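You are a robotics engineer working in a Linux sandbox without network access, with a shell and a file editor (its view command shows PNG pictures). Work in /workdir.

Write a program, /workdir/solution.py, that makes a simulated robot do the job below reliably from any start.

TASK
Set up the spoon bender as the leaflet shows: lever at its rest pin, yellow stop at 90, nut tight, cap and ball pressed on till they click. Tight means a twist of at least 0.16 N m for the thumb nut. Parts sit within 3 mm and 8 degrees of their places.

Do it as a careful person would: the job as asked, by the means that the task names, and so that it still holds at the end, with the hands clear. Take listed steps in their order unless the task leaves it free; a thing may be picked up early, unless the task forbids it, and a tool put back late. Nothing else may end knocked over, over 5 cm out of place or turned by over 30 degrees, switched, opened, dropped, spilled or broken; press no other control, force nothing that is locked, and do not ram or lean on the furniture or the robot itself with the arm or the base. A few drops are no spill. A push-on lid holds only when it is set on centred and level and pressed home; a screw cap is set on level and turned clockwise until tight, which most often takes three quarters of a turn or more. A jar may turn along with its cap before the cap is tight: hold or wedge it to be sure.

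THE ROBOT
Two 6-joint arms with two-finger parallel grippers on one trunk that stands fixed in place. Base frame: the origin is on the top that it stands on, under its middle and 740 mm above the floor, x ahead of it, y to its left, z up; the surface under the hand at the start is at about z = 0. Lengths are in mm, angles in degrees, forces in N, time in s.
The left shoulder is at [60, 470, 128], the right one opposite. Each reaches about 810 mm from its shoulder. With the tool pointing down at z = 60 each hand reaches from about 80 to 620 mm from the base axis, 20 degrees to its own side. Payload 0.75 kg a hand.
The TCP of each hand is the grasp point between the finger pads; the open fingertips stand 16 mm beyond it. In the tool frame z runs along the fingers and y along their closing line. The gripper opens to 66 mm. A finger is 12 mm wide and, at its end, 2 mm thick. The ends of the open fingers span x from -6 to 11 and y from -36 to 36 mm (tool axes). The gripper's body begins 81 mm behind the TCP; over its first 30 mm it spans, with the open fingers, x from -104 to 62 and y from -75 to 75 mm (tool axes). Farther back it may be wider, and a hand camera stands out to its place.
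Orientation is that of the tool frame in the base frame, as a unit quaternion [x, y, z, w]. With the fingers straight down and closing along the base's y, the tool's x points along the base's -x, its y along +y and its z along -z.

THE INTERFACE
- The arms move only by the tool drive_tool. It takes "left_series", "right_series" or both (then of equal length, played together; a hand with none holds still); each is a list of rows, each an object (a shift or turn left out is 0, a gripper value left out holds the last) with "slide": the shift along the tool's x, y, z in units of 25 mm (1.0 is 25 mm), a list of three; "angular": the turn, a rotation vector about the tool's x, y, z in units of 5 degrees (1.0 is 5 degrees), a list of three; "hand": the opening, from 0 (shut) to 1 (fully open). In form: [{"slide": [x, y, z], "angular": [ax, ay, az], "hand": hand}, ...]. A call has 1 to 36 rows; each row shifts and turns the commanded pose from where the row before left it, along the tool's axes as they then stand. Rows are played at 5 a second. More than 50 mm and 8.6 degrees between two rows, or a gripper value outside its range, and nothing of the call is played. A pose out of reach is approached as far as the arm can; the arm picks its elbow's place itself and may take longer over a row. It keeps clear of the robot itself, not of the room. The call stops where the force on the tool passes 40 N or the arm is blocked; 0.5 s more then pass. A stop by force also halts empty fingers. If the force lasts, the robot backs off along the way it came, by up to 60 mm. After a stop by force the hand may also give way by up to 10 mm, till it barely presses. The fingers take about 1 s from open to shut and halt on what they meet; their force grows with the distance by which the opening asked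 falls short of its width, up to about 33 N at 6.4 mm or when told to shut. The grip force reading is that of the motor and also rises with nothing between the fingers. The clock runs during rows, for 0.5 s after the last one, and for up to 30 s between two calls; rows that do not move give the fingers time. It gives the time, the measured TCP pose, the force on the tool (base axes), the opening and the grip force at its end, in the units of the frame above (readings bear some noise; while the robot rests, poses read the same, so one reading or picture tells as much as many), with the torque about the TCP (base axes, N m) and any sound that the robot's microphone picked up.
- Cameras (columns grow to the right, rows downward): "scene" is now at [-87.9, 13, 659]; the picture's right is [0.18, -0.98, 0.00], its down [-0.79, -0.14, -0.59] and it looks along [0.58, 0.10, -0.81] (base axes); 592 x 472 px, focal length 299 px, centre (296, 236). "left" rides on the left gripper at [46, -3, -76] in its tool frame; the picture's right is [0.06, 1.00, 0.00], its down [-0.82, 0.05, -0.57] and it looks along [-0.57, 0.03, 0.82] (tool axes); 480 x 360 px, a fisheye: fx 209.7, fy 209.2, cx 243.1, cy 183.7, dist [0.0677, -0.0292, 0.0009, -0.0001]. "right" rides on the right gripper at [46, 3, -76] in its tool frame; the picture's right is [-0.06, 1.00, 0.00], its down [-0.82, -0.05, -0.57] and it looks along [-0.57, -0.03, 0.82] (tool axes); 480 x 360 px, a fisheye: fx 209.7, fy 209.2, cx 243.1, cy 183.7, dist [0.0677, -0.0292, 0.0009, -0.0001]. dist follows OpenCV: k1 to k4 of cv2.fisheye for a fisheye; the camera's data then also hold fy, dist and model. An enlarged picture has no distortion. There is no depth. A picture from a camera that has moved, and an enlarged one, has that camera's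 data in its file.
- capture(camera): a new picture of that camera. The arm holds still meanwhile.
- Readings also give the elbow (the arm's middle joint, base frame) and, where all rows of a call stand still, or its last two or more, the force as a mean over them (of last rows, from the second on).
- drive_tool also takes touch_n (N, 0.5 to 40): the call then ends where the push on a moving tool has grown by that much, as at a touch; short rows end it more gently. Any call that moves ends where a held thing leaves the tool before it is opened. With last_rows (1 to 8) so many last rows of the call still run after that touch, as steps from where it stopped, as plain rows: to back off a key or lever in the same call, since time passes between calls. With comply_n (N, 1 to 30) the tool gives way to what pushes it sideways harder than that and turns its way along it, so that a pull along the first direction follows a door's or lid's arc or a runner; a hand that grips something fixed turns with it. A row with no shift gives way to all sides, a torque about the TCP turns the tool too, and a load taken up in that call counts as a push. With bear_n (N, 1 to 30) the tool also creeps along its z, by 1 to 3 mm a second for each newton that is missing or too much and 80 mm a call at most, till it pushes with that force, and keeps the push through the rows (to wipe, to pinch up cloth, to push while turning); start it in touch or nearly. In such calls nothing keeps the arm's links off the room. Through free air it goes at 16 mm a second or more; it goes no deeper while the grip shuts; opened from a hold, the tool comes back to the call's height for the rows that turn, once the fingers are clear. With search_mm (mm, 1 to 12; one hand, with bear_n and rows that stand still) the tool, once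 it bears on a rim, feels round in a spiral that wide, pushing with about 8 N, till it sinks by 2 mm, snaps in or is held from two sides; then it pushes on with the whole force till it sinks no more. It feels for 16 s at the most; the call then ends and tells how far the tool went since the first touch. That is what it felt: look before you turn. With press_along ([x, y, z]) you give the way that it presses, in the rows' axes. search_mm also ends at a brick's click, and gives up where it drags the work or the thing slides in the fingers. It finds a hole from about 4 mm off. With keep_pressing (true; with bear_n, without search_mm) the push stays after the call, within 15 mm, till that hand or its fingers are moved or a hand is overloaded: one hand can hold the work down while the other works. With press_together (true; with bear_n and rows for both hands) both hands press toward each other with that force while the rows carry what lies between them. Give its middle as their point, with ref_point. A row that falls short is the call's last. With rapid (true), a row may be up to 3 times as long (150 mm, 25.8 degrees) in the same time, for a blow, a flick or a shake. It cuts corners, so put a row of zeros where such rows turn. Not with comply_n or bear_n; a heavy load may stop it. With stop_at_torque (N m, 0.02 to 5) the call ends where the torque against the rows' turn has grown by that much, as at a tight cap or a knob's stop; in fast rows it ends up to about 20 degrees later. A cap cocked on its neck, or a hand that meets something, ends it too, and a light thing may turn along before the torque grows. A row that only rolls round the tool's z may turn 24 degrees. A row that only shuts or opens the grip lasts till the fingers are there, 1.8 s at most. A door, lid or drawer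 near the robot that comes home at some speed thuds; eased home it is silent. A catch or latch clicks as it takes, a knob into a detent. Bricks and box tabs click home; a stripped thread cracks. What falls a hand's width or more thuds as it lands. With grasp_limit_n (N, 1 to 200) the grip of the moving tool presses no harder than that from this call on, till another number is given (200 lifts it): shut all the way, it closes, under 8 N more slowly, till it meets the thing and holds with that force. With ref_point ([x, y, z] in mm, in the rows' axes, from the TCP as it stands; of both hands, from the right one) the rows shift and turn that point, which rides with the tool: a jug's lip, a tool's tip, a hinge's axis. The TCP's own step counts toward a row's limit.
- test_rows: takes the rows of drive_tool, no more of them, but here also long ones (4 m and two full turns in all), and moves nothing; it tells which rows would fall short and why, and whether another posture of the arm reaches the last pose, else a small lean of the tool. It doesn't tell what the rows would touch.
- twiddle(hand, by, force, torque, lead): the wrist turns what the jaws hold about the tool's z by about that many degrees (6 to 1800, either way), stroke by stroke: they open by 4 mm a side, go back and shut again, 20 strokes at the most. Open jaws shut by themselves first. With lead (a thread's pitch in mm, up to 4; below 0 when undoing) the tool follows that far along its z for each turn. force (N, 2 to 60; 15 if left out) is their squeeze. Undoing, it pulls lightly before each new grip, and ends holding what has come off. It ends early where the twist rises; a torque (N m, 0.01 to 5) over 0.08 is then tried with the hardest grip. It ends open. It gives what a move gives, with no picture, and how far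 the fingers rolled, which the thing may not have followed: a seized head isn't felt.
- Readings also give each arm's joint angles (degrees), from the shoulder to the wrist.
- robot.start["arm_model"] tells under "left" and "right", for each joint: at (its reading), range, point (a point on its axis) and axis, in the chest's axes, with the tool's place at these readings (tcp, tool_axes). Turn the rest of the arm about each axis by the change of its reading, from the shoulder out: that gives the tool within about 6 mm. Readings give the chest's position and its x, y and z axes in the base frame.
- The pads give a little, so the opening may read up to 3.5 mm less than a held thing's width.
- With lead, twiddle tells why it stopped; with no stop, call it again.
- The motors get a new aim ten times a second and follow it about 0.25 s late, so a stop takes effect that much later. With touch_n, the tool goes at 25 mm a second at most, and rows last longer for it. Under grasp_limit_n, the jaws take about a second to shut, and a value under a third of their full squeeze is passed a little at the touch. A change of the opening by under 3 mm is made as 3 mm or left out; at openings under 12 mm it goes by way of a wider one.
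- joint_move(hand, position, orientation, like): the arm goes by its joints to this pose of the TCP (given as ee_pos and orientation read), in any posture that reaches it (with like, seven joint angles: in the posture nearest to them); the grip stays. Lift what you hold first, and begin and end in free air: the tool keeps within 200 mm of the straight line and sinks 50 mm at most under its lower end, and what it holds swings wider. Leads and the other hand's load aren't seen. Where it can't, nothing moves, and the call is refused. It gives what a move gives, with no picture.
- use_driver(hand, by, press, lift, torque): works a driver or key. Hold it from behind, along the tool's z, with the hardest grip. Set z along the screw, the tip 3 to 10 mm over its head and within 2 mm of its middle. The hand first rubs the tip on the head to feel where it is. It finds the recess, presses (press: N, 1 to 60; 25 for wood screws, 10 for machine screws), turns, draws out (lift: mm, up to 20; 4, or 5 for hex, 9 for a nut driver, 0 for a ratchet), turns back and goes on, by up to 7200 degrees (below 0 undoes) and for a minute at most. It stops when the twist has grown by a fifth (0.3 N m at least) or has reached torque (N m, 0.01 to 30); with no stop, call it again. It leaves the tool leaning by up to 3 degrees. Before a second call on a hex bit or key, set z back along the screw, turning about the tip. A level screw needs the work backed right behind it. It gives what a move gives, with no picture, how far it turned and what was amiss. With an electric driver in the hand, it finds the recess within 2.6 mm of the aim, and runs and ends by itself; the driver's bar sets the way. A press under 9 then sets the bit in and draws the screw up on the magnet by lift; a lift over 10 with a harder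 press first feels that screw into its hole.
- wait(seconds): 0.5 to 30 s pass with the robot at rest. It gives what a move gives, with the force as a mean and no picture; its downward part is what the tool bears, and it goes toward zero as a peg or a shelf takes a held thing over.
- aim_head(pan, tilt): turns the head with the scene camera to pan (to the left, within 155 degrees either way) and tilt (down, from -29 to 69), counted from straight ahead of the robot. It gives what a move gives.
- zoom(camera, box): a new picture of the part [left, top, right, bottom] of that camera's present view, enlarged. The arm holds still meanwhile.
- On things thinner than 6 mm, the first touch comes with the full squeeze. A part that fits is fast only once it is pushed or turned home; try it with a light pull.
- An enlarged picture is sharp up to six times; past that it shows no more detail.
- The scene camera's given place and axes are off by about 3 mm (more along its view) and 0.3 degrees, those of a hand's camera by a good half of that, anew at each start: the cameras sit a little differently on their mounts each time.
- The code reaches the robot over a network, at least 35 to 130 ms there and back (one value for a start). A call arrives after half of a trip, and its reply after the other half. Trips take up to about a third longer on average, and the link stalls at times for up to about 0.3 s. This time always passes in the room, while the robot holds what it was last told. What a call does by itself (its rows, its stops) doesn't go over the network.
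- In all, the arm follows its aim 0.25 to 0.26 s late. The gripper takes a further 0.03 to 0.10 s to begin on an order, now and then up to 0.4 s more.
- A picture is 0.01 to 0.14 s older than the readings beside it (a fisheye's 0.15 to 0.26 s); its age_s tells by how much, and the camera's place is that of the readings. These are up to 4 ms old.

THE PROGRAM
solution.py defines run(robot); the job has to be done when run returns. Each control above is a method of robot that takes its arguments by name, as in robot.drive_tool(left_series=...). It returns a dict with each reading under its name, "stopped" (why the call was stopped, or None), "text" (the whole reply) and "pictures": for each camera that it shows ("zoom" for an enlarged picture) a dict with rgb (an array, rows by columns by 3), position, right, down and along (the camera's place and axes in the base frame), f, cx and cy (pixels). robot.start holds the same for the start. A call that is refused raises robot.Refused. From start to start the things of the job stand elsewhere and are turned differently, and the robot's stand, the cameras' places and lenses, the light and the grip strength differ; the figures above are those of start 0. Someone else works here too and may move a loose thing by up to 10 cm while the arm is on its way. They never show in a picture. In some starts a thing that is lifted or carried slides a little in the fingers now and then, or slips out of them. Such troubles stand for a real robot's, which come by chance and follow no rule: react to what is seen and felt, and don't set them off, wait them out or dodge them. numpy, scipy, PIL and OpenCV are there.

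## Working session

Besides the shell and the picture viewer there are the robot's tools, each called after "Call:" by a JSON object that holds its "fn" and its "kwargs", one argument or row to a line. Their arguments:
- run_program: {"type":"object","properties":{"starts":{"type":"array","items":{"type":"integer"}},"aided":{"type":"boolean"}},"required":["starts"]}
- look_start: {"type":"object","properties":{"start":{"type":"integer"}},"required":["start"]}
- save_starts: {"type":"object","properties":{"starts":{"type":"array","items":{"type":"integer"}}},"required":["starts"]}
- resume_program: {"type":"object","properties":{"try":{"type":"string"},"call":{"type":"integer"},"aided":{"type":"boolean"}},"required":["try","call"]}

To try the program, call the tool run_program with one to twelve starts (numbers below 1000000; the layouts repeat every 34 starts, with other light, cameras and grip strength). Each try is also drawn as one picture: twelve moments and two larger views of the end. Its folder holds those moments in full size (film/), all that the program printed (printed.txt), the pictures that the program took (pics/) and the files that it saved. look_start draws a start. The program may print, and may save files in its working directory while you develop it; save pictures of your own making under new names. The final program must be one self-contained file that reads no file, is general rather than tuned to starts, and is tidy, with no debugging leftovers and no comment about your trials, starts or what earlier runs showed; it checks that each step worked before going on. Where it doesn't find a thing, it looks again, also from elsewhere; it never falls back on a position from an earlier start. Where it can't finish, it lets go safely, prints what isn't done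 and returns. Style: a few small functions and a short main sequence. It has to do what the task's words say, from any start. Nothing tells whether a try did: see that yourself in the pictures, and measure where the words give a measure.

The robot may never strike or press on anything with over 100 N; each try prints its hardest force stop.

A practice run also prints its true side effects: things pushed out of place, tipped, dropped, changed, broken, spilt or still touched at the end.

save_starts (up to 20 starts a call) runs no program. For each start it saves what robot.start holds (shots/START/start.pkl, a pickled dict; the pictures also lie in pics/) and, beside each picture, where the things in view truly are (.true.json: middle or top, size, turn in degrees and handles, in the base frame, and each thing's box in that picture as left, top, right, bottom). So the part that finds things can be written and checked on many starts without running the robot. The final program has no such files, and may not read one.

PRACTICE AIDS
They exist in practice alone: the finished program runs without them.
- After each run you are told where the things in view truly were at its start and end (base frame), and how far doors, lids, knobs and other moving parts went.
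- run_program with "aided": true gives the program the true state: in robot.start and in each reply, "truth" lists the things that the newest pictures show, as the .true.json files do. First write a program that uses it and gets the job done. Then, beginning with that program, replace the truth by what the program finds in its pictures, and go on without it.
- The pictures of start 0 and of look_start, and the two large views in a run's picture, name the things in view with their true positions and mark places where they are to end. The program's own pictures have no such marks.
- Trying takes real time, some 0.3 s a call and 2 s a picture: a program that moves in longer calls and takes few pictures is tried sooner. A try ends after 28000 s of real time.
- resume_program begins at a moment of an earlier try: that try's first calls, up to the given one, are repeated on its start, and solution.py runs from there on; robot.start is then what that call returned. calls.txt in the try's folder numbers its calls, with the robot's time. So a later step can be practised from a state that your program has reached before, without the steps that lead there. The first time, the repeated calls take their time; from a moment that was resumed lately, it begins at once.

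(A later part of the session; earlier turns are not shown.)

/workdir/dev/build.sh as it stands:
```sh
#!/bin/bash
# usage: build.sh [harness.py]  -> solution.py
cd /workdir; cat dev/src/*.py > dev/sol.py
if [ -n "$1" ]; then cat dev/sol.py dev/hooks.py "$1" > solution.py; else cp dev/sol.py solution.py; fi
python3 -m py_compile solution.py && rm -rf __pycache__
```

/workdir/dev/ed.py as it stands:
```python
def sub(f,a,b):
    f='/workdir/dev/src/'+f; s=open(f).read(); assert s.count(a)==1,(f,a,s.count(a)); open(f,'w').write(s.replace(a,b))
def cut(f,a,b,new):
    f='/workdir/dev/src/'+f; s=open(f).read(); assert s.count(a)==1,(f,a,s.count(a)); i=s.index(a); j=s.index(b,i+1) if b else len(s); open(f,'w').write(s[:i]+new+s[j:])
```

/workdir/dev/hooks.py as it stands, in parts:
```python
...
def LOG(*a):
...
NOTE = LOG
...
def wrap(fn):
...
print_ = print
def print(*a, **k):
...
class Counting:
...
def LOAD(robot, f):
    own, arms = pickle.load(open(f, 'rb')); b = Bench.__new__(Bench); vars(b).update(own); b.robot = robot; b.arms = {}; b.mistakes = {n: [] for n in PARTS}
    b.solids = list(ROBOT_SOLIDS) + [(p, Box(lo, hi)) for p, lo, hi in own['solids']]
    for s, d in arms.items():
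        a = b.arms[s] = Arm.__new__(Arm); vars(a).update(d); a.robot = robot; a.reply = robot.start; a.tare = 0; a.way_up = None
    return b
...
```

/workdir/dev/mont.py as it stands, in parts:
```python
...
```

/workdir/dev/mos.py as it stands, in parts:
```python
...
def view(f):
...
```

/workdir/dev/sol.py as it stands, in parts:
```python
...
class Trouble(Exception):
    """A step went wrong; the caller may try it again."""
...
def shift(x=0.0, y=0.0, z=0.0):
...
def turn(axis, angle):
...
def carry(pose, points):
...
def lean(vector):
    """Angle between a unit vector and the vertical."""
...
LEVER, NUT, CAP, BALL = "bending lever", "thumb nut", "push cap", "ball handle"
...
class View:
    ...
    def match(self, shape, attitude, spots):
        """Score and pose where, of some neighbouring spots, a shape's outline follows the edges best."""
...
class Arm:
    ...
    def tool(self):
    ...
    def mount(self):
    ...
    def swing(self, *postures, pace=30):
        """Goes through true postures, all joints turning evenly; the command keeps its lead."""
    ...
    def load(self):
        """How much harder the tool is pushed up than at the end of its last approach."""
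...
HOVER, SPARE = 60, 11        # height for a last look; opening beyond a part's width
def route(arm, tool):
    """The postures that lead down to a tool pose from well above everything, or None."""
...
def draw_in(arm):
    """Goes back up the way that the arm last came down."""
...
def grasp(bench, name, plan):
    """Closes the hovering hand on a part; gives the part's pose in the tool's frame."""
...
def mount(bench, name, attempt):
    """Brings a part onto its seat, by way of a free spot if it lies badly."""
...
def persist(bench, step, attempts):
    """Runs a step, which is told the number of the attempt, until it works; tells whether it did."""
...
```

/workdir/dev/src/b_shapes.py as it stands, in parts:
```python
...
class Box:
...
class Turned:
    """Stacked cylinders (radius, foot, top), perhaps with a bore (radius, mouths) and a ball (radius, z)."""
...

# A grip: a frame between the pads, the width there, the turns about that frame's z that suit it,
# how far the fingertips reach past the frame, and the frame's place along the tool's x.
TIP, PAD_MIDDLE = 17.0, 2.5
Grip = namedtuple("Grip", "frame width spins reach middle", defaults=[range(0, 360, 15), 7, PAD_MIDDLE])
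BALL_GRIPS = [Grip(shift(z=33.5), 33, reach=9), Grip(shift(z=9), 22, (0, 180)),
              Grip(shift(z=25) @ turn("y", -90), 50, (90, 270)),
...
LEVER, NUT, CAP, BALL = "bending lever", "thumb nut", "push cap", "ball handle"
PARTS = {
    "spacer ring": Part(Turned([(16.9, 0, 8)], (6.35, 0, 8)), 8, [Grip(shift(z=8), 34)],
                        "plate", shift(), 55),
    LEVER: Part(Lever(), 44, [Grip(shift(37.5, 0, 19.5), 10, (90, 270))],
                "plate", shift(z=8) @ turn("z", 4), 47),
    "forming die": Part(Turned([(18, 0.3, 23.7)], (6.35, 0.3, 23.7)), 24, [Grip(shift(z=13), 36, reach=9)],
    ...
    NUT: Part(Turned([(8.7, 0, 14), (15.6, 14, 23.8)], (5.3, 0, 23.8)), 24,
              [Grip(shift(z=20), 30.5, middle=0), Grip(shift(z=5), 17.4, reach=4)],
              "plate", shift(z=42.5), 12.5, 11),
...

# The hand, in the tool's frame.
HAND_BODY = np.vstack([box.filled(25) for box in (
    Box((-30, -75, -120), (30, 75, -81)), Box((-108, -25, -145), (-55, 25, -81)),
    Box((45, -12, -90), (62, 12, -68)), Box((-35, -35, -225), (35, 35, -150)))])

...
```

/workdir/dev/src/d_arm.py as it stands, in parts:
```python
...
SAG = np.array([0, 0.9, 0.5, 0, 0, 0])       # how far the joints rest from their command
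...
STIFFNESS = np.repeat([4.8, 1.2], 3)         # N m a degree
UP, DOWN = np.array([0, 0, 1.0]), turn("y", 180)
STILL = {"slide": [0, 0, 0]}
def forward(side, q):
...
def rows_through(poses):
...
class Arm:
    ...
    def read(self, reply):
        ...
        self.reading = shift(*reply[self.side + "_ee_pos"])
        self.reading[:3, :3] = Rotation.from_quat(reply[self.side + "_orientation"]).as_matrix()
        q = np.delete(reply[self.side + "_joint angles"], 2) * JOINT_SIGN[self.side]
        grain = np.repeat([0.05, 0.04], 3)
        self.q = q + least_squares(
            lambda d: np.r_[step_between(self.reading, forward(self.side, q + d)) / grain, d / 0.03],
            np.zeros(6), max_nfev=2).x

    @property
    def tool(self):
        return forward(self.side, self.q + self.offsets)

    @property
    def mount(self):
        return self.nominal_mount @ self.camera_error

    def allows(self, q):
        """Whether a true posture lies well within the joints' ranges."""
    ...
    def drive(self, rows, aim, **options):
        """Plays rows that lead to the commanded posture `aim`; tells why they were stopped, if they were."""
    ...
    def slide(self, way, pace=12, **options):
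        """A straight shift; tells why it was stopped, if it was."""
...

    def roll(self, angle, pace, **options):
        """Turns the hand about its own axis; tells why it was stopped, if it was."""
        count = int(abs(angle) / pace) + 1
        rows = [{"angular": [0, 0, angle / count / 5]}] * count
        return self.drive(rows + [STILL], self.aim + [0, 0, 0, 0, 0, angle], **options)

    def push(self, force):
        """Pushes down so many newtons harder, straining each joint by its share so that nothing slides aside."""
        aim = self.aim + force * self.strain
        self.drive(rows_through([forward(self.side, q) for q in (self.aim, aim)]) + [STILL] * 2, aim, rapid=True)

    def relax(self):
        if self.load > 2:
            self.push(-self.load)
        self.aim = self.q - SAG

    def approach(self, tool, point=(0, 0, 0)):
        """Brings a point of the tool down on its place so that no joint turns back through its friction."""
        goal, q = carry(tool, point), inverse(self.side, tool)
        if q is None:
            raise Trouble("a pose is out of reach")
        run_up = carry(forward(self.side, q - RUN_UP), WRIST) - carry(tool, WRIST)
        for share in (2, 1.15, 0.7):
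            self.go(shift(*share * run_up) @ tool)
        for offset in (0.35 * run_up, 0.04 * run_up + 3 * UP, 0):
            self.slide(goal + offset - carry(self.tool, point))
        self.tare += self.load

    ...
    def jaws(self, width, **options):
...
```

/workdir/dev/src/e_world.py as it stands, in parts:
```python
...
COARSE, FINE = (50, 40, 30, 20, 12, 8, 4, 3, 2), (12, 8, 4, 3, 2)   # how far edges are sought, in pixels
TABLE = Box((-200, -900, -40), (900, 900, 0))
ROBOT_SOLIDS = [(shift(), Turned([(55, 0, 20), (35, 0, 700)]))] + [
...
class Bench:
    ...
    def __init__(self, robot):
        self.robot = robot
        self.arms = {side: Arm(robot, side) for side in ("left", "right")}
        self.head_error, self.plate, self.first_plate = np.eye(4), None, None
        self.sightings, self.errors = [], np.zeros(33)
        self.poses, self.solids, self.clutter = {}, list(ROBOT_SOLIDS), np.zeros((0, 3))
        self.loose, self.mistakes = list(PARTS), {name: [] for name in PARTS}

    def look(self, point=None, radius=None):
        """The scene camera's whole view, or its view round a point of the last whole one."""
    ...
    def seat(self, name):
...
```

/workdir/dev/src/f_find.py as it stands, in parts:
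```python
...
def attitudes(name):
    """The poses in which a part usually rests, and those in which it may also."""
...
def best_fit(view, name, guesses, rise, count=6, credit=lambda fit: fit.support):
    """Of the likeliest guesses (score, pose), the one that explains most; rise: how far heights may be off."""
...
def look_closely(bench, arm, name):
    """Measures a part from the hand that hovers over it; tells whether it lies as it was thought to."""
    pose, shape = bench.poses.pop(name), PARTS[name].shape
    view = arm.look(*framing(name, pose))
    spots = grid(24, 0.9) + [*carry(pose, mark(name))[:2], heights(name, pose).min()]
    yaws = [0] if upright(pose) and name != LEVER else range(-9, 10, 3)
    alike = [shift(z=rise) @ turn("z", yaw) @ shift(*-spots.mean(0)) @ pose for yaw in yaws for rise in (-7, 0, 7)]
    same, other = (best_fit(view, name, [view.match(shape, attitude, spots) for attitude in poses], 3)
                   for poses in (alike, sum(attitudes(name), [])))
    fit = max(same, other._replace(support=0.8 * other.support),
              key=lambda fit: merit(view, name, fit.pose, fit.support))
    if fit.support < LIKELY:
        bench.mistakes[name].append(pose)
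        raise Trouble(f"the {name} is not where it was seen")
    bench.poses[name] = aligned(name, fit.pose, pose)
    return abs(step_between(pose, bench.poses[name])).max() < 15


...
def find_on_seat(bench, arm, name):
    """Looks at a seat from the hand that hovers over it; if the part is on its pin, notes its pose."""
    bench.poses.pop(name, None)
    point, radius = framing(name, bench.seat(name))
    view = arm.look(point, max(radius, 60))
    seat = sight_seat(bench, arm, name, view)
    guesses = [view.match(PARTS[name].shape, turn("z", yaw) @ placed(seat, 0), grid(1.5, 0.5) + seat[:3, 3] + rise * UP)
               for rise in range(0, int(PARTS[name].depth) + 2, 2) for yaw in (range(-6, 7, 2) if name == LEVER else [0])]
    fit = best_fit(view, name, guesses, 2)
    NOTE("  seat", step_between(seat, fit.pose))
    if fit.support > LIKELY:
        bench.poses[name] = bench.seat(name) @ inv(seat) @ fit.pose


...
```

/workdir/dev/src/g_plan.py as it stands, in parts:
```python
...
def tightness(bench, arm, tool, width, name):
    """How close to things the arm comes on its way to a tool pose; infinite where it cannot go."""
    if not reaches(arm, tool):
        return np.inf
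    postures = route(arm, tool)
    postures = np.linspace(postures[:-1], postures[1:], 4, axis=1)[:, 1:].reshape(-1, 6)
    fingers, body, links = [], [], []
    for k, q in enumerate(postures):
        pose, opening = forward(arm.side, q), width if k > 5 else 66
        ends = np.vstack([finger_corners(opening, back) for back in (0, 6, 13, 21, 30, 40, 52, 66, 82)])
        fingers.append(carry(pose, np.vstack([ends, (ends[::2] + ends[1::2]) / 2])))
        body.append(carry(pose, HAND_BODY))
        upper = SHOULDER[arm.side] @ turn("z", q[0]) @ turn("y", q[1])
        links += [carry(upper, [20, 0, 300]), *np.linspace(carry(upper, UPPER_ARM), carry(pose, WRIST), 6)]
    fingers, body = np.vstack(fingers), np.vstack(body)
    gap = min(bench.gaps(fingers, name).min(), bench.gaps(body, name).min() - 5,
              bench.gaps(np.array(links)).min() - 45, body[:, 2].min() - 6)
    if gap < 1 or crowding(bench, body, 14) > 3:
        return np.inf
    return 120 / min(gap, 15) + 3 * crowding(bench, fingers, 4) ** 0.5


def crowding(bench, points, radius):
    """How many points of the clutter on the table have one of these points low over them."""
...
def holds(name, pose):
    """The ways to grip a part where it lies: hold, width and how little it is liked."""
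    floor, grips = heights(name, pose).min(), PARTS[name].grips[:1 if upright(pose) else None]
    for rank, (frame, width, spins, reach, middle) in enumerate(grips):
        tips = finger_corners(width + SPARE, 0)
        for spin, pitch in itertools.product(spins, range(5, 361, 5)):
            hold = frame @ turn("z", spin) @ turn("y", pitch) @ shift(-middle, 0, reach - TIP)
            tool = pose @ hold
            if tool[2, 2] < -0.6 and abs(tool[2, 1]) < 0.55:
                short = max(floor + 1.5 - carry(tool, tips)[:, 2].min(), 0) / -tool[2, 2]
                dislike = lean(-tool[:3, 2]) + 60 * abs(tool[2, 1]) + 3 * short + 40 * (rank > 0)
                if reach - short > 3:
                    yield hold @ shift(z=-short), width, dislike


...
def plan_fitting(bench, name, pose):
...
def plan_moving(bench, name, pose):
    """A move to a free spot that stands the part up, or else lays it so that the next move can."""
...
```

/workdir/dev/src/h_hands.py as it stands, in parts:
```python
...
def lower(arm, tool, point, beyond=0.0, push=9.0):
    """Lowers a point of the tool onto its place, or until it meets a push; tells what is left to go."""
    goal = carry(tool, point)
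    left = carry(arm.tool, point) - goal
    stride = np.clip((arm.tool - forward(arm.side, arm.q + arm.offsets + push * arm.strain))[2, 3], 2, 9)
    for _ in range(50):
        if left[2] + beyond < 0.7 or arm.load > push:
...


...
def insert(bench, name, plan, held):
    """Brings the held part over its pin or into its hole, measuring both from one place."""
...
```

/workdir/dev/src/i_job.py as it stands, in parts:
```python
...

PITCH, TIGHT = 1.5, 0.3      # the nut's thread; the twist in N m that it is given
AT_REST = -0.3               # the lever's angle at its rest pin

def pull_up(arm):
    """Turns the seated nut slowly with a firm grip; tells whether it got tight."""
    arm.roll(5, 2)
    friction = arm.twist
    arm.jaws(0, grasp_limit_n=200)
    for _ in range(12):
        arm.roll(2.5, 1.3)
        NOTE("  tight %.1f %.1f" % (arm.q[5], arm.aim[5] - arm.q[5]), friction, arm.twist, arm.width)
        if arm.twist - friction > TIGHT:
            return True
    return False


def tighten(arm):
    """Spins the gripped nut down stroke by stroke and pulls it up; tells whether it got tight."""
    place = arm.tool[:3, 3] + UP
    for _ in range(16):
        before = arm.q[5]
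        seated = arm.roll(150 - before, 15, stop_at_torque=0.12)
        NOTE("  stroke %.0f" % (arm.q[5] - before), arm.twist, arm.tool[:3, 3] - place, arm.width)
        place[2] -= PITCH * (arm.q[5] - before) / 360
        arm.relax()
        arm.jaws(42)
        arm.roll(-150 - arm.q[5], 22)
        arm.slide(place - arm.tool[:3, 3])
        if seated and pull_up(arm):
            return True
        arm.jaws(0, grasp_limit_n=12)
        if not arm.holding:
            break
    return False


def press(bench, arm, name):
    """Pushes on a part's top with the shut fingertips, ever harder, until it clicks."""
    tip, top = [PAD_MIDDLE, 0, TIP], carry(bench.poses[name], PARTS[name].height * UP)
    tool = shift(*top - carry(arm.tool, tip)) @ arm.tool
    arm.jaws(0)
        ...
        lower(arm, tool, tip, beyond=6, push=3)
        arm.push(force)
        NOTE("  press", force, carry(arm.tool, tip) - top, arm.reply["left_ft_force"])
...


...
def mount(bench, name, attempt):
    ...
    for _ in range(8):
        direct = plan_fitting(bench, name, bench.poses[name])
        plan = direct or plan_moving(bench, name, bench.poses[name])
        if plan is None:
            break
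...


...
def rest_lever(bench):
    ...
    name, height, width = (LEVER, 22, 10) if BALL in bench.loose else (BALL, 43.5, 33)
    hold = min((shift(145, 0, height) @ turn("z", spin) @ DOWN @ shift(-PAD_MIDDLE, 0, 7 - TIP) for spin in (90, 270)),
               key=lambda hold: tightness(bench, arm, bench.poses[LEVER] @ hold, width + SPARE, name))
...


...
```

```bash
cd /workdir; python3 - <<'E'
import sys; sys.path.insert(0,'dev')
from ed import *
cut('d_arm.py','    def roll(self','    def approach(','''    def roll(self, angle, pace, **options):
        """Turns the hand about the middle of its pads; tells why it was stopped, if it was."""
        count = int(abs(angle) / pace) + 1
        rows = [{"angular": [0, 0, angle / count / 5]}] * count
        return self.drive(rows + [STILL], self.aim + [0, 0, 0, 0, 0, angle], ref_point=PADS, **options)

    def push(self, force):
        """Pushes against so much more force, straining each joint by its share so that nothing slides aside."""
        aim = self.aim + self.strain(force)
        self.drive(rows_through([forward(self.side, q) for q in (self.aim, aim)]) + [STILL] * 2, aim, rapid=True)

    def relax(self):
        """Stops pushing, so that the hand stays where it is when it is freed."""
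        force = np.r_[self.reply[self.side + "_ft_force"][:2], max(self.load, 0)]
        if norm(force) > 3:
            self.push(-force)
        self.aim = self.q - SAG

''')
cut('d_arm.py','''    @property
    def strain(self):''','''    @property
    def holding''','''    def strain(self, force):
        """How far each joint is commanded past the arm when the tool meets a force."""
        ways = [(forward(self.side, q) - self.tool)[:3, 3] for q in self.q + self.offsets + np.eye(6)]
        return -np.degrees(ways) @ force / 1000 / STIFFNESS

''')
sub('h_hands.py','push * arm.strain)','arm.strain(push * UP))')
sub('i_job.py','arm.push(force)','arm.push(force * UP)')
sub('b_shapes.py','''# A grip: a frame between the pads, the width there, the turns about that frame's z that suit it,
# how far the fingertips reach past the frame, and the frame's place along the tool's x.
TIP, PAD_MIDDLE = 17.0, 2.5
Grip = namedtuple("Grip", "frame width spins reach middle", defaults=[range(0, 360, 15), 7, PAD_MIDDLE])
''','''# A grip: a frame between the pads, the width there, the turns about that frame's z that suit it,
# and how far the fingertips reach past the frame.
Grip = namedtuple("Grip", "frame width spins reach", defaults=[range(0, 360, 15), 7])
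''')
sub('b_shapes.py','30.5, middle=0)','30.5, reach=8)')
sub('b_shapes.py','Turned([(16.9, 0, 8)]','Turned([(16.75, 0, 8)]')
sub('b_shapes.py','''# The hand, in the tool's frame.
''','''# The hand, in the tool's frame.
TIP, PAD_MIDDLE = 17.0, 2.5
PADS = [PAD_MIDDLE, 0.0, 0.0]
''')
sub('g_plan.py','(frame, width, spins, reach, middle)','(frame, width, spins, reach)')
sub('g_plan.py','shift(-middle, 0','shift(-PAD_MIDDLE, 0')
cut('i_job.py','def tighten(arm):','def press(','''def tighten(arm):
    """Spins the gripped nut down stroke by stroke and pulls it up; tells whether it got tight."""
    place = carry(arm.tool, PADS)
    for _ in range(16):
        before = arm.q[5]
        seated = arm.roll(150 - before, 15, stop_at_torque=0.12)
        NOTE("  stroke %.0f" % (arm.q[5] - before), arm.twist, carry(arm.tool, PADS) - place, arm.width)
        place[2] -= PITCH * (arm.q[5] - before) / 360
        if not arm.holding or norm(place - carry(arm.tool, PADS)) > 8:
            break
        arm.relax()
        arm.jaws(42)
        arm.slide(place - carry(arm.tool, PADS))
        if arm.roll(-150 - arm.q[5], 22):
            break
        arm.slide(place - carry(arm.tool, PADS))
        NOTE("  regrip", carry(arm.tool, PADS) - place)
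        if seated and pull_up(arm):
            return True
        arm.jaws(0, grasp_limit_n=12)
    return False


''')
# leeway
sub('e_world.py','''        self.loose, self.mistakes = list(PARTS), {name: [] for name in PARTS}
''','''        self.loose, self.mistakes = list(PARTS), {name: [] for name in PARTS}
        self.margin = MARGINS[0]
''')
sub('e_world.py','''TABLE = Box(''','''MARGINS = (1, -3, -7)                # gaps kept to things, which are reckoned amply: usual, and in tight places
TABLE = Box(''')
sub('g_plan.py','''    if gap < 1 or crowding(bench, body, 14) > 3:
        return np.inf
    return 120 / min(gap, 15) + 3''','''    if gap < bench.margin or crowding(bench, body, 14) > 3:
        return np.inf
    return 120 / min(gap - bench.margin + 1, 15) + 3''')
open('dev/src/g_plan.py','a').close()
s=open('dev/src/g_plan.py').read().rstrip('\n')+'''


def plan_next(bench, name):
    """The next move for a part, or None, and whether it leads to the seat."""
    for margin in MARGINS:
        bench.margin = margin
        direct = plan_fitting(bench, name, bench.poses[name])
        plan = direct or plan_moving(bench, name, bench.poses[name])
        if plan:
            break
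    bench.margin = MARGINS[0]
    return plan, direct is not None


'''
open('dev/src/g_plan.py','w').write(s)
sub('i_job.py','''        direct = plan_fitting(bench, name, bench.poses[name])
        plan = direct or plan_moving(bench, name, bench.poses[name])
''','''        plan, direct = plan_next(bench, name)
''')
sub('f_find.py','''    alike = [shift(z=rise) @ turn("z", yaw) @ shift(*-spots.mean(0)) @ pose for yaw in yaws for rise in (-7, 0, 7)]
    same, other = (best_fit(view, name, [view.match(shape, attitude, spots) for attitude in poses], 3)
                   for poses in (alike, sum(attitudes(name), [])))
''','''    alike = [turn("z", yaw) @ shift(*-spots.mean(0)) @ pose for yaw in yaws]
    same, other = (best_fit(view, name, [view.match(shape, attitude, spots + rise * UP)
                                         for attitude in poses for rise in (-7, 0, 7)], 3)
                   for poses in (alike, sum(attitudes(name), [])))
''')
sub('f_find.py','fit = best_fit(view, name, guesses, 2)','fit = best_fit(view, name, guesses, 2, 18)')
for f in ('dev/hooks.py','dev/plantest.py'):
    s=open(f).read().replace("b.arms = {}; b.mistakes","b.arms = {}; b.margin = 1; b.mistakes"); open(f,'w').write(s)
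E
dev/build.sh dev/none.py; export OMP_NUM_THREADS=1 OPENBLAS_NUM_THREADS=1; cat > /tmp/a.py <<'E'
import sys,re; sys.path.insert(0,'/workdir/dev')
from plantest import *
np.set_printoptions(suppress=True,precision=1,linewidth=200)
b=LOAD('runs/028_start12/state_461.pkl'); t=time.time(); p,d=plan_next(b,BALL); T=b.poses[BALL]@p.hold
print(p.width,lean(-p.hold[:3,2]),lean(-T[:3,2]),T[:3,:3],lean(p.goal[:3,2]),time.time()-t)
E
python3 /tmp/a.py; python3 dev/closetest.py 028_start12; cat dev/x1.py; grep state runs/028_start19/log.txt | tr '\n' ' '
```

```text
50 90.0 23.573570978513732 [[ 0.5  0.8  0.3]
 [ 0.8 -0.6  0.2]
 [ 0.4  0.2 -0.9]] 80.5 36.062156200408936
28_start12 18 max t 6.4
v15 spacer ring 0.73 [ 0.4  0.1  1.3 -0.   0.  -0. ]
v101 ball handle 0.55 [  21.3    7.6   65.4   89.  -129.6    0. ]
v118 ball handle 0.36 [  17.7    7.    61.    85.1 -131.8   -0. ]
v133 ball handle 0.41 [ 17.7  23.5  57.9 123.9 -60.5   0. ]
def resume(robot,f):
    b=LOAD(Counting(robot),f)
    try:
        for name in list(b.loose):
            if not persist(b, lambda attempt: mount(b, name, attempt), 10): break
            if name in (LEVER, NUT, BALL) or not b.loose: persist(b, lambda _: rest_lever(b), 3)
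        back_off(b); JUDGE(robot)
    except Exception: LOG(traceback.format_exc()[-600:]); print_('FAILED')
state 29 spacer ring state 86 bending lever state 178 forming die state 224 thumb nut state 352 roller state 399 roller state 424 push cap state 510 ball handle state 683 angle stop state 758 tall stop 
```

```bash
cd /workdir; cat > /tmp/h.py <<'E'
def run(robot):
    b=LOAD(Counting(robot),'/workdir/runs/028_start19/state_224.pkl')
    try: persist(b, lambda attempt: mount(b, NUT, attempt), 3)
    except Exception: LOG(traceback.format_exc()[-600:]); print_('FAILED')
E
dev/build.sh /tmp/h.py
```

```text
(no output)
```

Call:
{"fn": "resume_program", "kwargs": {
  "try": "028_start19",
  "call": 224,
  "aided": true
}}

```text
start 19: the program ran to its end; ended at 542 s after 110 calls; force stops 0; side effects: none; picture: runs/029_start19/film.png
truly, at the start (base frame, mm): spacer ring middle [105.0, 11.0, 4.0], turned 168.0 degrees; bending lever middle [306.0, -65.0, 22.0], turned 0.0 degrees; forming die middle [377.0, 292.0, 12.0], turned -41.0 degrees; roller middle [427.0, -58.0, 12.0], turned -10.0 degrees; tall stop middle [551.0, -146.0, 29.0], turned -23.0 degrees; angle stop middle [321.0, -121.0, 21.0], turned 69.0 degrees; thumb nut middle [202.0, 279.0, 12.0], turned 48.0 degrees; push cap middle [276.0, -124.0, 8.0], turned 36.0 degrees; ball handle middle [410.0, 65.0, 15.0], turned 67.0 degrees; short stop rack middle [410.0, -140.0, 10.0], turned -90.0 degrees; short tube middle [310.0, -220.0, 10.0], turned 0.0 degrees; short tube middle [430.0, -220.0, 10.0], turned 0.0 degrees; leaflet middle [560.0, 112.0, 133.0], turned -90.0 degrees; long tube middle [350.0, -280.0, 10.0], turned 0.0 degrees; long tube middle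 [330.0, -340.0, 10.0], turned 0.0 degrees
truly, at the end (base frame, mm): spacer ring middle [275.0, 130.0, 34.0], turned -74.0 degrees; bending lever middle [275.0, 59.0, 60.0], turned -90.0 degrees; forming die middle [275.0, 130.0, 60.0], turned 17.0 degrees; roller middle [427.0, -58.0, 12.0], turned -10.0 degrees; tall stop middle [551.0, -146.0, 29.0], turned -23.0 degrees; angle stop middle [321.0, -121.0, 21.0], turned 69.0 degrees; thumb nut middle [275.0, 130.0, 85.0], turned 18.0 degrees; push cap middle [276.0, -124.0, 8.0], turned 36.0 degrees; ball handle middle [410.0, 65.0, 15.0], turned 67.0 degrees; long tube middle [330.0, -340.0, 10.0], turned 0.0 degrees; long tube middle [350.0, -280.0, 10.0], turned 0.0 degrees; short tube middle [310.0, -220.0, 10.0], turned 0.0 degrees; leaflet middle [574.0, -540.0, 133.0], turned -90.0 degrees; leaflet middle [560.0, 112.0, 133.0], turned -90.0 degrees; short tube middle [430.0, -220.0, 10.0], turned 0.0 degrees; clamp bar middle [320.0, -740.0, 6.0], turned -90.0 degrees
```

```bash
cd /workdir; cut -c1-150 runs/029*/log.txt | tail -n +6
```

```text
 take left w 30.5 slant 0 tilt 0 to [274.16 128.73  72.5 ] 0
  held v2 sup 0.66 [ 1.47  0.18 28.71] [ 0.17 -1.04  0.76 -0.25 -0.41 -0.  ] w 30.4
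  held v5 sup 0.58 [ 2.04  0.13 29.41] [-0.06  0.58 -0.7   0.69  1.24 -0.  ] w 30.4
  entry [ 0.38 -0.81 15.36] [1.05 0.45 0.16]
  stuck [ 0.16 -0.21  9.68] [-0.5, -0.5, 6.7] 30.4
  stroke 87 0.13 [ 0.93 -1.63 -1.18] 30.4
  regrip [ 1.88  0.68 -1.96]
  stroke 299 0.09 [-0.14 -1.06  2.22] 30.7
  regrip [-0.62 -0.99 -0.43]
  stroke 298 0.13 [ 0.72 -1.53  0.99] 30.7
  regrip [ 0.46 -0.01 -2.06]
  stroke 299 0.06 [ 0.04 -0.83  1.28] 31.0
  regrip [-0.47 -0.46 -1.97]
  stroke 299 0.12 [ 0.82 -1.06  0.39] 31.0
  regrip [-1.21 -0.16 -0.05]
  stroke 299 0.17 [-0.18 -0.3   3.58] 31.0
  regrip [ 0.29  0.81 -1.74]
  stroke 299 0.11 [-0.34 -0.65 -0.22] 31.3
  regrip [-0.32  0.09 -1.12]
  stroke 298 0.18 [-0.88 -0.27 -0.5 ] 31.9
  regrip [ 0.25 -0.   -1.52]
   # 87 {'stopped in row 3 (left hand)': 'the torque grew by the amount asked; the commanded pose is now the mea'}
  stroke 29 -0.14 [ 0.72  2.46 -1.83] 32.2
  regrip [ 0.12  0.37 -1.26]
  tight -144.3 2.0 0.1 0.33 31.6
  tight -141.6 1.8 0.1 0.33 31.6
  tight -138.7 1.4 0.1 0.29 31.6
  tight -136.4 1.6 0.1 0.25 31.6
  tight -133.5 1.2 0.1 0.2 31.3
  tight -130.9 1.1 0.1 0.16 31.3
  tight -128.3 1.0 0.1 0.11 31.0
  tight -126.4 1.6 0.1 0.25 31.0
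  tight -123.6 1.3 0.1 0.34 31.0
  tight -121.6 1.8 0.1 0.38 31.0
  tight -119.0 1.7 0.1 0.39 31.0
  tight -116.4 1.6 0.1 0.43 31.0
  close v6 sup 0.82
  seat [-0.01  0.23  1.16 -0.01  0.    0.  ]
```

```bash
cd /workdir; for r in runs/02[678]*; do echo -n "${r:5} "; grep "^  tight" $r/log.txt | awk '{printf "%.2f ", $5-$4} END {print "w",$6}'; done
```

```text
026_start10 0.21 0.24 0.28 0.30 0.32 w 30.1
026_start12 0.24 0.27 0.29 0.32 w 30.4
026_start5 0.25 0.28 0.29 0.28 0.29 0.26 0.04 0.12 0.19 0.21 0.24 0.39 w 30.3
026_start6 0.27 0.33 w 30.2
026_start8 0.19 0.23 0.23 0.09 0.11 0.19 0.23 0.28 0.26 0.30 w 30.4
027_start11 0.24 0.23 0.25 0.23 0.12 0.05 0.17 0.26 0.26 0.30 0.31 w 30.4
027_start13 0.17 0.15 0.13 -0.01 0.07 0.14 0.21 0.27 0.25 0.31 w 30.4
027_start14 0.19 0.26 0.28 0.35 w 30.3
027_start5 0.25 0.28 0.24 0.25 0.29 0.21 0.20 -0.03 0.09 0.15 0.26 0.38 w 30.3
027_start7 0.21 0.23 0.27 0.31 w 31.1
027_start9 0.11 0.24 0.29 0.28 0.32 w 30.2
028_start12 0.21 0.26 0.22 0.31 w 31.0
028_start15 0.31 w 30.6
028_start16 0.28 0.27 0.32 w 30.4
028_start17 0.29 0.33 w 31.1
028_start18 0.27 0.27 0.36 w 31.0
028_start19 0.01 -0.03 0.04 0.07 0.01 0.05 0.07 0.09 0.07 0.12 0.08 0.10 -0.03 0.04 0.03 0.09 0.12 0.15 0.15 0.18 0.21 0.24 0.28 0.33 w 30.4
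```

```bash
cd /workdir; python3 - <<'E'
import sys; sys.path.insert(0,'dev')
from ed import *
cut('i_job.py','def pull_up(arm):','def tighten(','''def pull_up(arm):
    """Turns the seated nut slowly with a firm grip, at most until the pads slip; tells whether it got tight."""
    arm.roll(5, 2)
    friction, twists = arm.twist, [0.0]
    arm.jaws(0, grasp_limit_n=200)
    while len(twists) < 15 and twists[-1] < AMPLE_TWIST:
        arm.roll(2.5, 1.3)
        twists.append(arm.twist - friction)
        NOTE("  tight %.1f %.1f" % (arm.q[5], arm.aim[5] - arm.q[5]), friction, arm.twist, arm.width)
    return twists[-1] >= AMPLE_TWIST or sorted(twists)[-3] > ENOUGH_TWIST


''')
cut('i_job.py','PITCH, TIGHT =','def pull_up','''PITCH = 1.5                              # of the nut's thread
ENOUGH_TWIST, AMPLE_TWIST = 0.22, 0.3    # N m; both leave a margin over the 0.16 that is asked
AT_REST = -0.3                           # the lever's angle at its rest pin


''')
E
cat > dev/drops.py <<'E'
_dropped=set(); _rng=np.random.default_rng(int(abs(time.time()))%1000)
@wrap('take')
def _(old,b,name,plan):
    if name in _dropped: return old(b,name,plan)
    _dropped.add(name); arm=plan.arm; how=_rng.integers(3)
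    held=grasp(b,name,plan); arm.clicked=False; arm.slide(HOVER*UP,pace=15)
    if how==1: arm.swing(arm.way_up[1])
    if how==2: draw_in(arm); arm.swing(*route(arm,plan.goal@plan.hold)[:2]); arm.way_up=None
    LOG('PRINT INJECT',how,arm.tool[:3,3].round())
    arm.jaws(arm.width+4); arm.jaws(0); raise Trouble('injected drop')
@wrap('scout')
def _(old,b,name):
    old(b,name); p=b.poses.get(name); LOG('PRINT scout',None if p is None else (p[:3,3].round(),round(lean(p[:3,2]))))
E
dev/build.sh dev/drops.py
```

```text
(no output)
```

Call:
{"fn": "run_program", "kwargs": {
  "starts": [0,1,3],
  "aided": true
}}

```text
start 0: the program ran to its end; ended at 2444 s after 1300 calls; force stops 0; side effects: none; picture: runs/030_start0/film.png
truly, at the start (base frame, mm): spacer ring middle [209.0, 100.0, 4.0], turned -155.0 degrees; bending lever middle [407.0, -8.0, 22.0], turned 2.0 degrees; forming die middle [191.0, 265.0, 12.0], turned 99.0 degrees; roller middle [458.0, 303.0, 12.0], turned 169.0 degrees; tall stop middle [592.0, -162.0, 29.0], turned 179.0 degrees; angle stop middle [428.0, -110.0, 25.0], turned -92.0 degrees; thumb nut middle [384.0, 300.0, 12.0], turned 30.0 degrees; push cap middle [194.0, 10.0, 8.0], turned -72.0 degrees; ball handle middle [449.0, 191.0, 15.0], turned 43.0 degrees; short tube middle [360.0, -170.0, 10.0], turned 0.0 degrees; short stop rack middle [453.0, -111.0, 10.0], turned -92.0 degrees; long tube middle [400.0, -230.0, 10.0], turned 0.0 degrees; short tube middle [480.0, -170.0, 10.0], turned 0.0 degrees; long tube middle [380.0, -290.0, 10.0], turned 0.0 degrees; leaflet middle [609.0, 150.0, 133.0], turned -90.0 degrees
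truly, at the end (base frame, mm): spacer ring middle [325.0, 180.0, 34.0], turned -88.0 degrees; bending lever middle [325.0, 108.0, 60.0], turned -90.0 degrees; forming die middle [325.0, 180.0, 60.0], turned 15.0 degrees; roller middle [325.0, 143.0, 60.0], turned 103.0 degrees; tall stop middle [592.0, -162.0, 29.0], turned 179.0 degrees; angle stop middle [54.0, -19.0, 8.0], turned 131.0 degrees; thumb nut middle [325.0, 180.0, 85.0], turned 113.0 degrees; push cap middle [325.0, 143.0, 81.0], turned -1.0 degrees; ball handle middle [324.0, 35.0, 73.0], turned -10.0 degrees; long tube middle [380.0, -290.0, 10.0], turned 0.0 degrees; long tube middle [400.0, -230.0, 10.0], turned 0.0 degrees; leaflet middle [624.0, -490.0, 133.0], turned -90.0 degrees; clamp bar middle [370.0, -690.0, 6.0], turned -90.0 degrees; short tube middle [360.0, -170.0, 10.0], turned 0.0 degrees; short tube middle [480.0, -170.0, 10.0], turned 0.0 degrees; locating stop middle [442.0, -757.0, 29.0], turned -90.0 degrees

start 1: the program ran to its end; ended at 2604 s after 1438 calls; force stops 0; side effects: bender back stop was dropped, not set down; bender angle stop was dropped, not set down; bender die was dropped, not set down; picture: runs/030_start1/film.png
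truly, at the start (base frame, mm): spacer ring middle [182.0, 179.0, 4.0], turned 57.0 degrees; bending lever middle [344.0, 2.0, 22.0], turned 5.0 degrees; forming die middle [389.0, 391.0, 12.0], turned -175.0 degrees; roller middle [239.0, 410.0, 12.0], turned 82.0 degrees; tall stop middle [577.0, -72.0, 33.0], turned -97.0 degrees; angle stop middle [338.0, -98.0, 21.0], turned 88.0 degrees; thumb nut middle [245.0, 494.0, 12.0], turned 178.0 degrees; push cap middle [145.0, -58.0, 8.0], turned 172.0 degrees; ball handle middle [179.0, 81.0, 15.0], turned 116.0 degrees; leaflet middle [624.0, -490.0, 133.0], turned -90.0 degrees; long tube middle [380.0, -290.0, 10.0], turned 0.0 degrees; clamp bar middle [370.0, -690.0, 6.0], turned -90.0 degrees; long tube middle [400.0, -230.0, 10.0], turned 0.0 degrees; locating stop middle [442.0, -757.0, 29.0], turned -90.0 degrees; locating stop middle [498.0, -757.0, 29.0], turned -90.0 degrees; short tube middle [360.0, -170.0, 10.0], turned 0.0 degrees
truly, at the end (base frame, mm): spacer ring middle [325.0, 180.0, 34.0], turned 22.0 degrees; bending lever middle [324.0, 108.0, 60.0], turned -91.0 degrees; forming die middle [325.0, 180.0, 60.0], turned 44.0 degrees; roller middle [325.0, 143.0, 60.0], turned -96.0 degrees; tall stop middle [653.0, -266.0, 12.0], turned 128.0 degrees; angle stop middle [386.0, 202.0, 35.0], turned -101.0 degrees; thumb nut middle [325.0, 180.0, 85.0], turned 24.0 degrees; push cap middle [324.0, 143.0, 81.0], turned -62.0 degrees; ball handle middle [323.0, 35.0, 73.0], turned -70.0 degrees; leaflet middle [609.0, 208.0, 133.0], turned -88.0 degrees

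start 3: the program ran to its end; ended at 1993 s after 1084 calls; force stops 0; side effects: none; picture: runs/030_start3/film.png
truly, at the start (base frame, mm): spacer ring middle [445.0, 306.0, 4.0], turned -50.0 degrees; bending lever middle [364.0, 2.0, 22.0], turned -1.0 degrees; forming die middle [216.0, 433.0, 12.0], turned 117.0 degrees; roller middle [447.0, 116.0, 12.0], turned -93.0 degrees; tall stop middle [559.0, -155.0, 29.0], turned 151.0 degrees; angle stop middle [454.0, -49.0, 21.0], turned 27.0 degrees; thumb nut middle [246.0, 333.0, 12.0], turned -44.0 degrees; push cap middle [364.0, -74.0, 8.0], turned 104.0 degrees; ball handle middle [251.0, -85.0, 15.0], turned 136.0 degrees; leaflet middle [624.0, -490.0, 133.0], turned -90.0 degrees; long tube middle [380.0, -290.0, 10.0], turned 0.0 degrees; clamp bar middle [370.0, -690.0, 6.0], turned -90.0 degrees; long tube middle [400.0, -230.0, 10.0], turned 0.0 degrees; locating stop middle [442.0, -757.0, 29.0], turned -90.0 degrees; locating stop middle [498.0, -757.0, 29.0], turned -90.0 degrees; short tube middle [360.0, -170.0, 10.0], turned 0.0 degrees
truly, at the end (base frame, mm): spacer ring middle [325.0, 180.0, 34.0], turned -50.0 degrees; bending lever middle [324.0, 109.0, 60.0], turned -90.0 degrees; forming die middle [325.0, 180.0, 60.0], turned -165.0 degrees; roller middle [324.0, 143.0, 60.0], turned 102.0 degrees; tall stop middle [559.0, -155.0, 29.0], turned 151.0 degrees; angle stop middle [454.0, -49.0, 21.0], turned 27.0 degrees; thumb nut middle [325.0, 180.0, 85.0], turned -47.0 degrees; push cap middle [212.0, -358.0, 8.0], turned 95.0 degrees; ball handle middle [251.0, -85.0, 15.0], turned 135.0 degrees; long tube middle [380.0, -290.0, 10.0], turned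 0.0 degrees; long tube middle [400.0, -230.0, 10.0], turned 0.0 degrees; leaflet middle [624.0, -490.0, 133.0], turned -90.0 degrees; short tube middle [360.0, -170.0, 10.0], turned 0.0 degrees; clamp bar middle [370.0, -690.0, 6.0], turned -90.0 degrees; short tube middle [480.0, -170.0, 10.0], turned 0.0 degrees; locating stop middle [442.0, -757.0, 29.0], turned -90.0 degrees
```

```bash
cd /workdir; python3 dev/sum.py 030 | sed -e 's/ L-\?[0-9.]*\(([0-9.]*)\)\?//g' -e 's/ #[0-9]* left went: \[[^]]*\]\(, : sank\)\?//g' -e 's/ !!injected drop//' -e 's/ #[0-9]* thud//' -e 's/array//' | cut -c1-300
```

```text
##### 030_start0
spacer ring 0 @32: V[(ring,(207,102,0,0))] !!INJECT 2 [326. 173. 174.]
spacer ring 1 @119: c(v16 0.28) z24.8~4 V[(ring,(411,77,30,0))] <l 0/0> h1 h0 S1.5~2 z1.2
bending lever 0 @237: #137 : DROP !!part slipped out of fingers
bending lever 1 @276: c(v28 0.26) z10.6 V[(lever,(331,-5,0,0))] <l 0/0> h1 h1 S45.7~2 S32.3~3 S-2.8~3 z0.3
forming die 0 @440: !!INJECT 1 [225. 204. 178.]
forming die 1 @477: c(v46 0.28) z33.7~2 V[(die,(231,186,0,0))] <l 0/0> h1 h1 S4.8~2 S0.3~3 z0.3
thumb nut 0 @575: !!INJECT 0 [378. 310. 78.]
thumb nut 1 @604: c(v58 0.40) z-0.3~5 V[(nut,(372,306,8,64))] <l 40/24> h2 h1 <l 0/0> h3 h1 S8.8|74|||||| #474 : tq|280 T(-140.6,0.06,0.4) z0.0
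roller 0 @878: !!INJECT 2 [327. 146. 176.]
roller 1 @912: c(v75 0.40) z0.3~2 V[(roller,(345,23,13,90))] c(v79 0.30) REPLAN [18.2 44.34 8.76] [-89.95 -0.76 -0. ] !!no hand can get at roller
roller 2 @999: V[(roller,(460,198,13,91))] c(v82 0.47) <l 90/0> h2 h2 <l 50/40> h1 h2 <l 0/0> h1 h1 S34.3 S-0.1~2 z0.6
push cap 0 @1200: !!INJECT 2 [323. 145. 178.]
push cap 1 @1242: c(v96 0.40) z7.6~3 V[(cap,(102,217,0,0))] <l 0/0> h1 h0 S0.6 z0.9 #725 snap P 18 [ 0.85 -0.36 -0.17] [-1.2, -0.6, 21.5] z-0.1
ball handle 0 @1318: !!INJECT 1 [500. 309. 177.]
ball handle 1 @1372: c(v110 0.24) z1.9 V[(handle,(379,292,11,81))] <l 30/51> h2 h1 <l 0/0> h4 h2 S20.1 S1.4~3 z1.5 #844 snap P 18 [ 0.02 -0.7 -0.91] [-3.9, 3.5, 21.1] z0.2
angle stop 0 @1538: !!INJECT 2 [185. 10. 173.]
angle stop 1 @1542: c(v131 0.25) z16.0~2 V[(angle,(140,-6,-1,0))] <l 0/0> h5 h1 S2.5 z4.3 !!angle stop is not fast on its seat
angle stop 2 @1662: V[(stop,(593,-158,-1,0))] !!scout None !!angle stop is not found
angle stop 3 @1703: z2.9~3 <l 0/0> h1 h2 S1.6 z4.1 !!angle stop is not fast on its seat
angle stop 4 @1801: V[(stop,(593,-158,-1,0))] !!scout None !!angle stop is not found
angle stop 5 @1842: z3.5 REPLAN [ 0.46 1.11 52.75] [ -4.  179.84 -0. ] <l 180/0> h1 h2 <r 150/30> h1, : DROP !!part slipped out of fingers
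angle stop 6 @2004: V[(stop,(593,-158,-1,0))] !!scout (([ 39., -32., 5.]), 80) !!no hand can get at angle stop
angle stop 7 @2087: c(v201 0.21) z2.4~3 V[(stop,(593,-158,-1,0))] !!scout None !!angle stop is not found
angle stop 8 @2197: V[(stop,(593,-158,-1,0))] !!scout (([63., -7., 42.]), 180) c(v231 0.39) c(v231 0.49) !!angle stop is not where it was seen
angle stop 9 @2338: c(v232 0.25) z4.1~2 V[(stop,(593,-158,-1,0))] !!scout (([80., 4., -1.]), 0) c(v248 0.50) c(v248 0.49) !!angle stop is not where it was seen !!Not done: angle stop, tall stop
##### 030_start1
spacer ring 0 @30: !!INJECT 2 [336. 167. 175.]
spacer ring 1 @111: c(v16 0.26) z7.6 <l 0/0> h2 h0 S1.1 z-0.3
bending lever 0 @229: !!grip missed bending lever
bending lever 1 @267: c(v28 0.25) z41.8~3 V[(lever,(324,-62,0,0))] <l 10/10> h0 h2 S35.9 S33.2~3 S1.4~7 h4r7 S-0.2 z0.0
forming die 0 @459: !!INJECT 1 [410. 389. 173.]
forming die 1 @497: c(v47 0.26) z7.6 V[(die,(424,369,0,0))] <l 0/0> h1 h1 S0.5 z0.5
thumb nut 0 @570: !!INJECT 0 [239. 496. 80.]
thumb nut 1 @606: z-2.8~5 !!grip missed thumb nut
thumb nut 2 @639: V[(nut,(239,491,8,64))] <l 65/2> h2 h1 c(v67 0.23) <l 55/35> h0 h2 <l 0/0> h1 h1 S9.2|104|||||| #531 : tq|244 T(-140.4,0.07,0.38) z0.3 !!lever is not at its rest pin
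roller 0 @1110: !!INJECT 2 [333. 137. 173.], thud
roller 1 @1152: c(v88 0.34) z20.2~2 V[(roller,(538,-12,13,90))] <r 40/50> !!fingers met something beside roller
roller 2 @1165: V[(roller,(526,-33,13,90))] <r 115/25> h1 h1 <r 55/39> h4(0.53) h2r5 <l 0/0> h2 h0 S0.1 z0.9
push cap 0 @1396: !!INJECT 2 [326. 143. 173.]
push cap 1 @1433: c(v109 0.38) z1.8~4 V[(cap,(227,-9,0,0))] <l 0/0> h1 h1 S1.1 z0.9 #914 snap P 18 [ 0.18 0.12 -0.85] [0.7, -2.0, 23.1] z-0.2
ball handle 0 @1514: !!INJECT 1 [161. 82. 189.], thud
ball handle 1 @1518: c(v123 0.24) z18.5~3 V[(handle,(142,9,11,81))] <r 40/42> h2 h1 #982 : DROP !!part slipped out of fingers
ball handle 2 @1573: V[(handle,(199,-26,0,0))] <l 0/0> h2 h1 S1.5 z2.1 #1043 snap P 18 [-0.11 -0.04 -0.86] [-1.4, -0.4, 20.4] z0.8
angle stop 0 @1721: !!INJECT 2 [413. 223. 178.]
angle stop 1 @1760: c(v144 0.37) z14.3 V[(stop,(583,-72,-1,0))] !!scout (([398., 195., 35.]), 80) <l 80/1> h1 h2 c(v163 0.48) c(v163 0.54) <l 40/40> h2(0.58) h13 <l 0/0> h2 h1 S2.7 z2.6
tall stop 0 @2027: !!INJECT 1 [ 534. -124. 180.]
tall stop 1 @2033: c(v174 0.17) z16.0~2 V[(stop,(636,-282,12,90))] !!no hand can get at tall stop
tall stop 2 @2081: V[] !!scout (([ 673., -231., 12.]), 90) !!no hand can get at tall stop
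tall stop 3 @2160: c(v192 0.24) z12.2~3 V[] !!scout (([-32., 100., 12.]), 90) c(v208 0.16) c(v208 0.38) !!tall stop is not where it was seen
tall stop 4 @2354: V[] !!scout (([ 490., -290., 12.]), 90) c(v223 0.30) c(v223 0.52) !!tall stop is not where it was seen
tall stop 5 @2402: c(v224 0.24) z13.8~2 V[] !!scout (([-117., -222., 12.]), 90) #1428 right hand out of reach, approached as far as arm can: "row 23 (r !!arm did not get where it was sent #1429 right hand out of reach, approached as far as arm can: "row 1 (ro !!arm did not get where it was sent #143
##### 030_start3
spacer ring 0 @31: !!INJECT 2 [339. 174. 174.]
spacer ring 1 @126: c(v16 0.17) z29.7~2 <l 5/5> h3 h1 S0.8 z0.4
bending lever 0 @259: !!INJECT 0 [329. 4. 59.]
bending lever 1 @298: c(v28 0.25) z36.1~2 V[(lever,(293,6,0,0))] <l 0/0> h1 h1 S-1.0 z0.5
forming die 0 @503: !!INJECT 1 [356. 395. 173.]
forming die 1 @541: c(v48 0.21) z-0.8 V[(die,(355,386,18,90))] <l 40/50> h1 h2 <l 0/0> h2 h1 S6.6 S-0.4 z-0.1
thumb nut 0 @680: !!INJECT 0 [244. 334. 80.]
thumb nut 1 @717: z-3.6~5 !!grip missed thumb nut
thumb nut 2 @752: V[(nut,(184,355,0,0))] c(v68 0.44) REPLAN [ 9.69 8.78 23.06] [-172.07 -52.74  -0. ] <l 140/40> h2 h1(0.57) <r 55/35> h2 h1 <l 0/0> h1 h1(0.58) S9.3|106|||||| #609 : tq|249 T(-132.9,0.06,0.37) z0.1
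roller 0 @1130: !!INJECT 2 [335. 133. 176.]
roller 1 @1172: c(v85 0.31) z10.5 V[(roller,(515,94,0,0))] <l 10/10> h1 h1 S-1.1 z0.5
push cap 0 @1256: !!INJECT 2 [176. 26. 176.]
push cap 1 @1260: c(v97 0.28) z0.0~4 V[] !!scout None !!push cap is not found
push cap 2 @1350: V[] !!scout None !!push cap is not found
push cap 3 @1421: c(v127 0.29) z5.6~4 V[] !!scout None !!push cap is not found
push cap 4 @1504: V[] !!scout None !!push cap is not found
push cap 5 @1576: c(v157 0.27) z6.1~2 V[] !!scout None !!push cap is not found
push cap 6 @1657: V[] !!scout None !!push cap is not found
push cap 7 @1728: c(v187 0.27) z-0.4~2 V[] !!scout None !!push cap is not found
push cap 8 @1809: V[] !!scout None !!push cap is not found
push cap 9 @1881: c(v217 0.37) z9.8~5 V[] !!scout None !!push cap is not found !!Not done: push cap, ball handle, angle stop, tall stop
```

```bash
cd /workdir; python3 - <<'E'
import sys,glob,re; sys.path.insert(0,'/workdir/dev')
from stiff import *
for r in sorted(glob.glob('runs/0[23]*')):
    try: L=open(r+'/log.txt').read().split('\n')
    except: continue
    for i,l in enumerate(L):
        if l.startswith('=='): cur=l
        if 'left the tool' in l and '#' in l:
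            n=int(l.split()[1]); s=''
            try:
                D=pickle.load(open(r+'/drives.pkl','rb')); k=[j for j,d in enumerate(D) if d['n']>=n][0]
                j=max(j for j in range(k) if 'grasp_limit_n' in D[j]['o'])
                s='calls since grip %d, '%(n-D[j]['n'])+' '.join(str(forward(d['side'],d['q']+d['off'])[:3,3].round().astype(int)) for d in D[k-1:k+1])
            except Exception as e: pass
            print(r[5:],cur,re.findall(r'row \d+',l),s)
E
shopt -s nullglob; R=runs/030_start0; python3 dev/mont.py view/m.png 4 330 $R/v13[5-9]_*angle*.jpg $R/v14[0-1]_*angle*.jpg $R/v157_*angle*.jpg $R/v17[7-9]_*angle*.jpg; grep -A14 "== angle stop 1" $R/log.txt | cut -c1-130
```

```text
021_start1 == tall stop t 723.2 ['row 18'] 
021_start1 == tall stop t 723.2 ['row 11'] 
022_start1 == ball handle 0 t 685.2 ['row 4'] 
022_start1 == tall stop 1 t 963.0 ['row 2'] 
022_start2 == tall stop 5 t 1029.6 ['row 6'] 
023_start3 == thumb nut 0 t 338.7 ['row 2'] 
026_start10 == forming die 0 t 236.0 ['row 6'] calls since grip 1, [292 487  21] [285 486  74]
026_start10 == angle stop 0 t 796.2 ['row 2'] calls since grip 9, [182 -22  58] [181 -22  49]
030_start0 == bending lever 0 t 237.6 ['row 6'] calls since grip 1, [371  -1  28] [369   1  90]
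030_start0 == angle stop 5 t 1842.1 ['row 23'] calls since grip 5, [ 137 -123  215] [ 315 -433  245]
030_start1 == ball handle 1 t 1518.6 ['row 1'] calls since grip 9, [186 -24  65] [186 -26  91]
== angle stop 1 t 1542.1
  close v131 sup 0.25
  seat [-1.11 -1.12 15.98 -0.02 -0.    0.  ]
survey {'angle': (140, -6, -1, 0), 'stop': (593, -158, -1, 0)} 17463
  close v135 sup 0.85
  close v135 sup 0.79
  moved [  3.38   2.89 -11.14] [ 0.04 -0.01 -0.  ] 
 take left w 16 slant 0 tilt 0 to [382.93 205.24  14.  ] 0
  held v136 sup 0.63 [-1.41 -0.48 38.75] [ 0.73 -4.78 -1.02 -0.42 -0.27  0.  ] w 14.7
  held v139 sup 0.64 [-0.99  0.16 39.23] [ 0.52  0.56 -0.49  0.15 -0.04 -0.  ] w 14.7
  entry [ 0.88 -0.34 18.1 ] [-0.61  0.7  -0.77]
  stuck [ 1.06 -0.37  2.49] [0.2, -0.8, 9.4] 14.7
  close v140 sup 0.76
  seat [ 0.97  1.14  4.27  0.04 -0.04 -0.  ]
PRINT the angle stop is not fast on its seat
```

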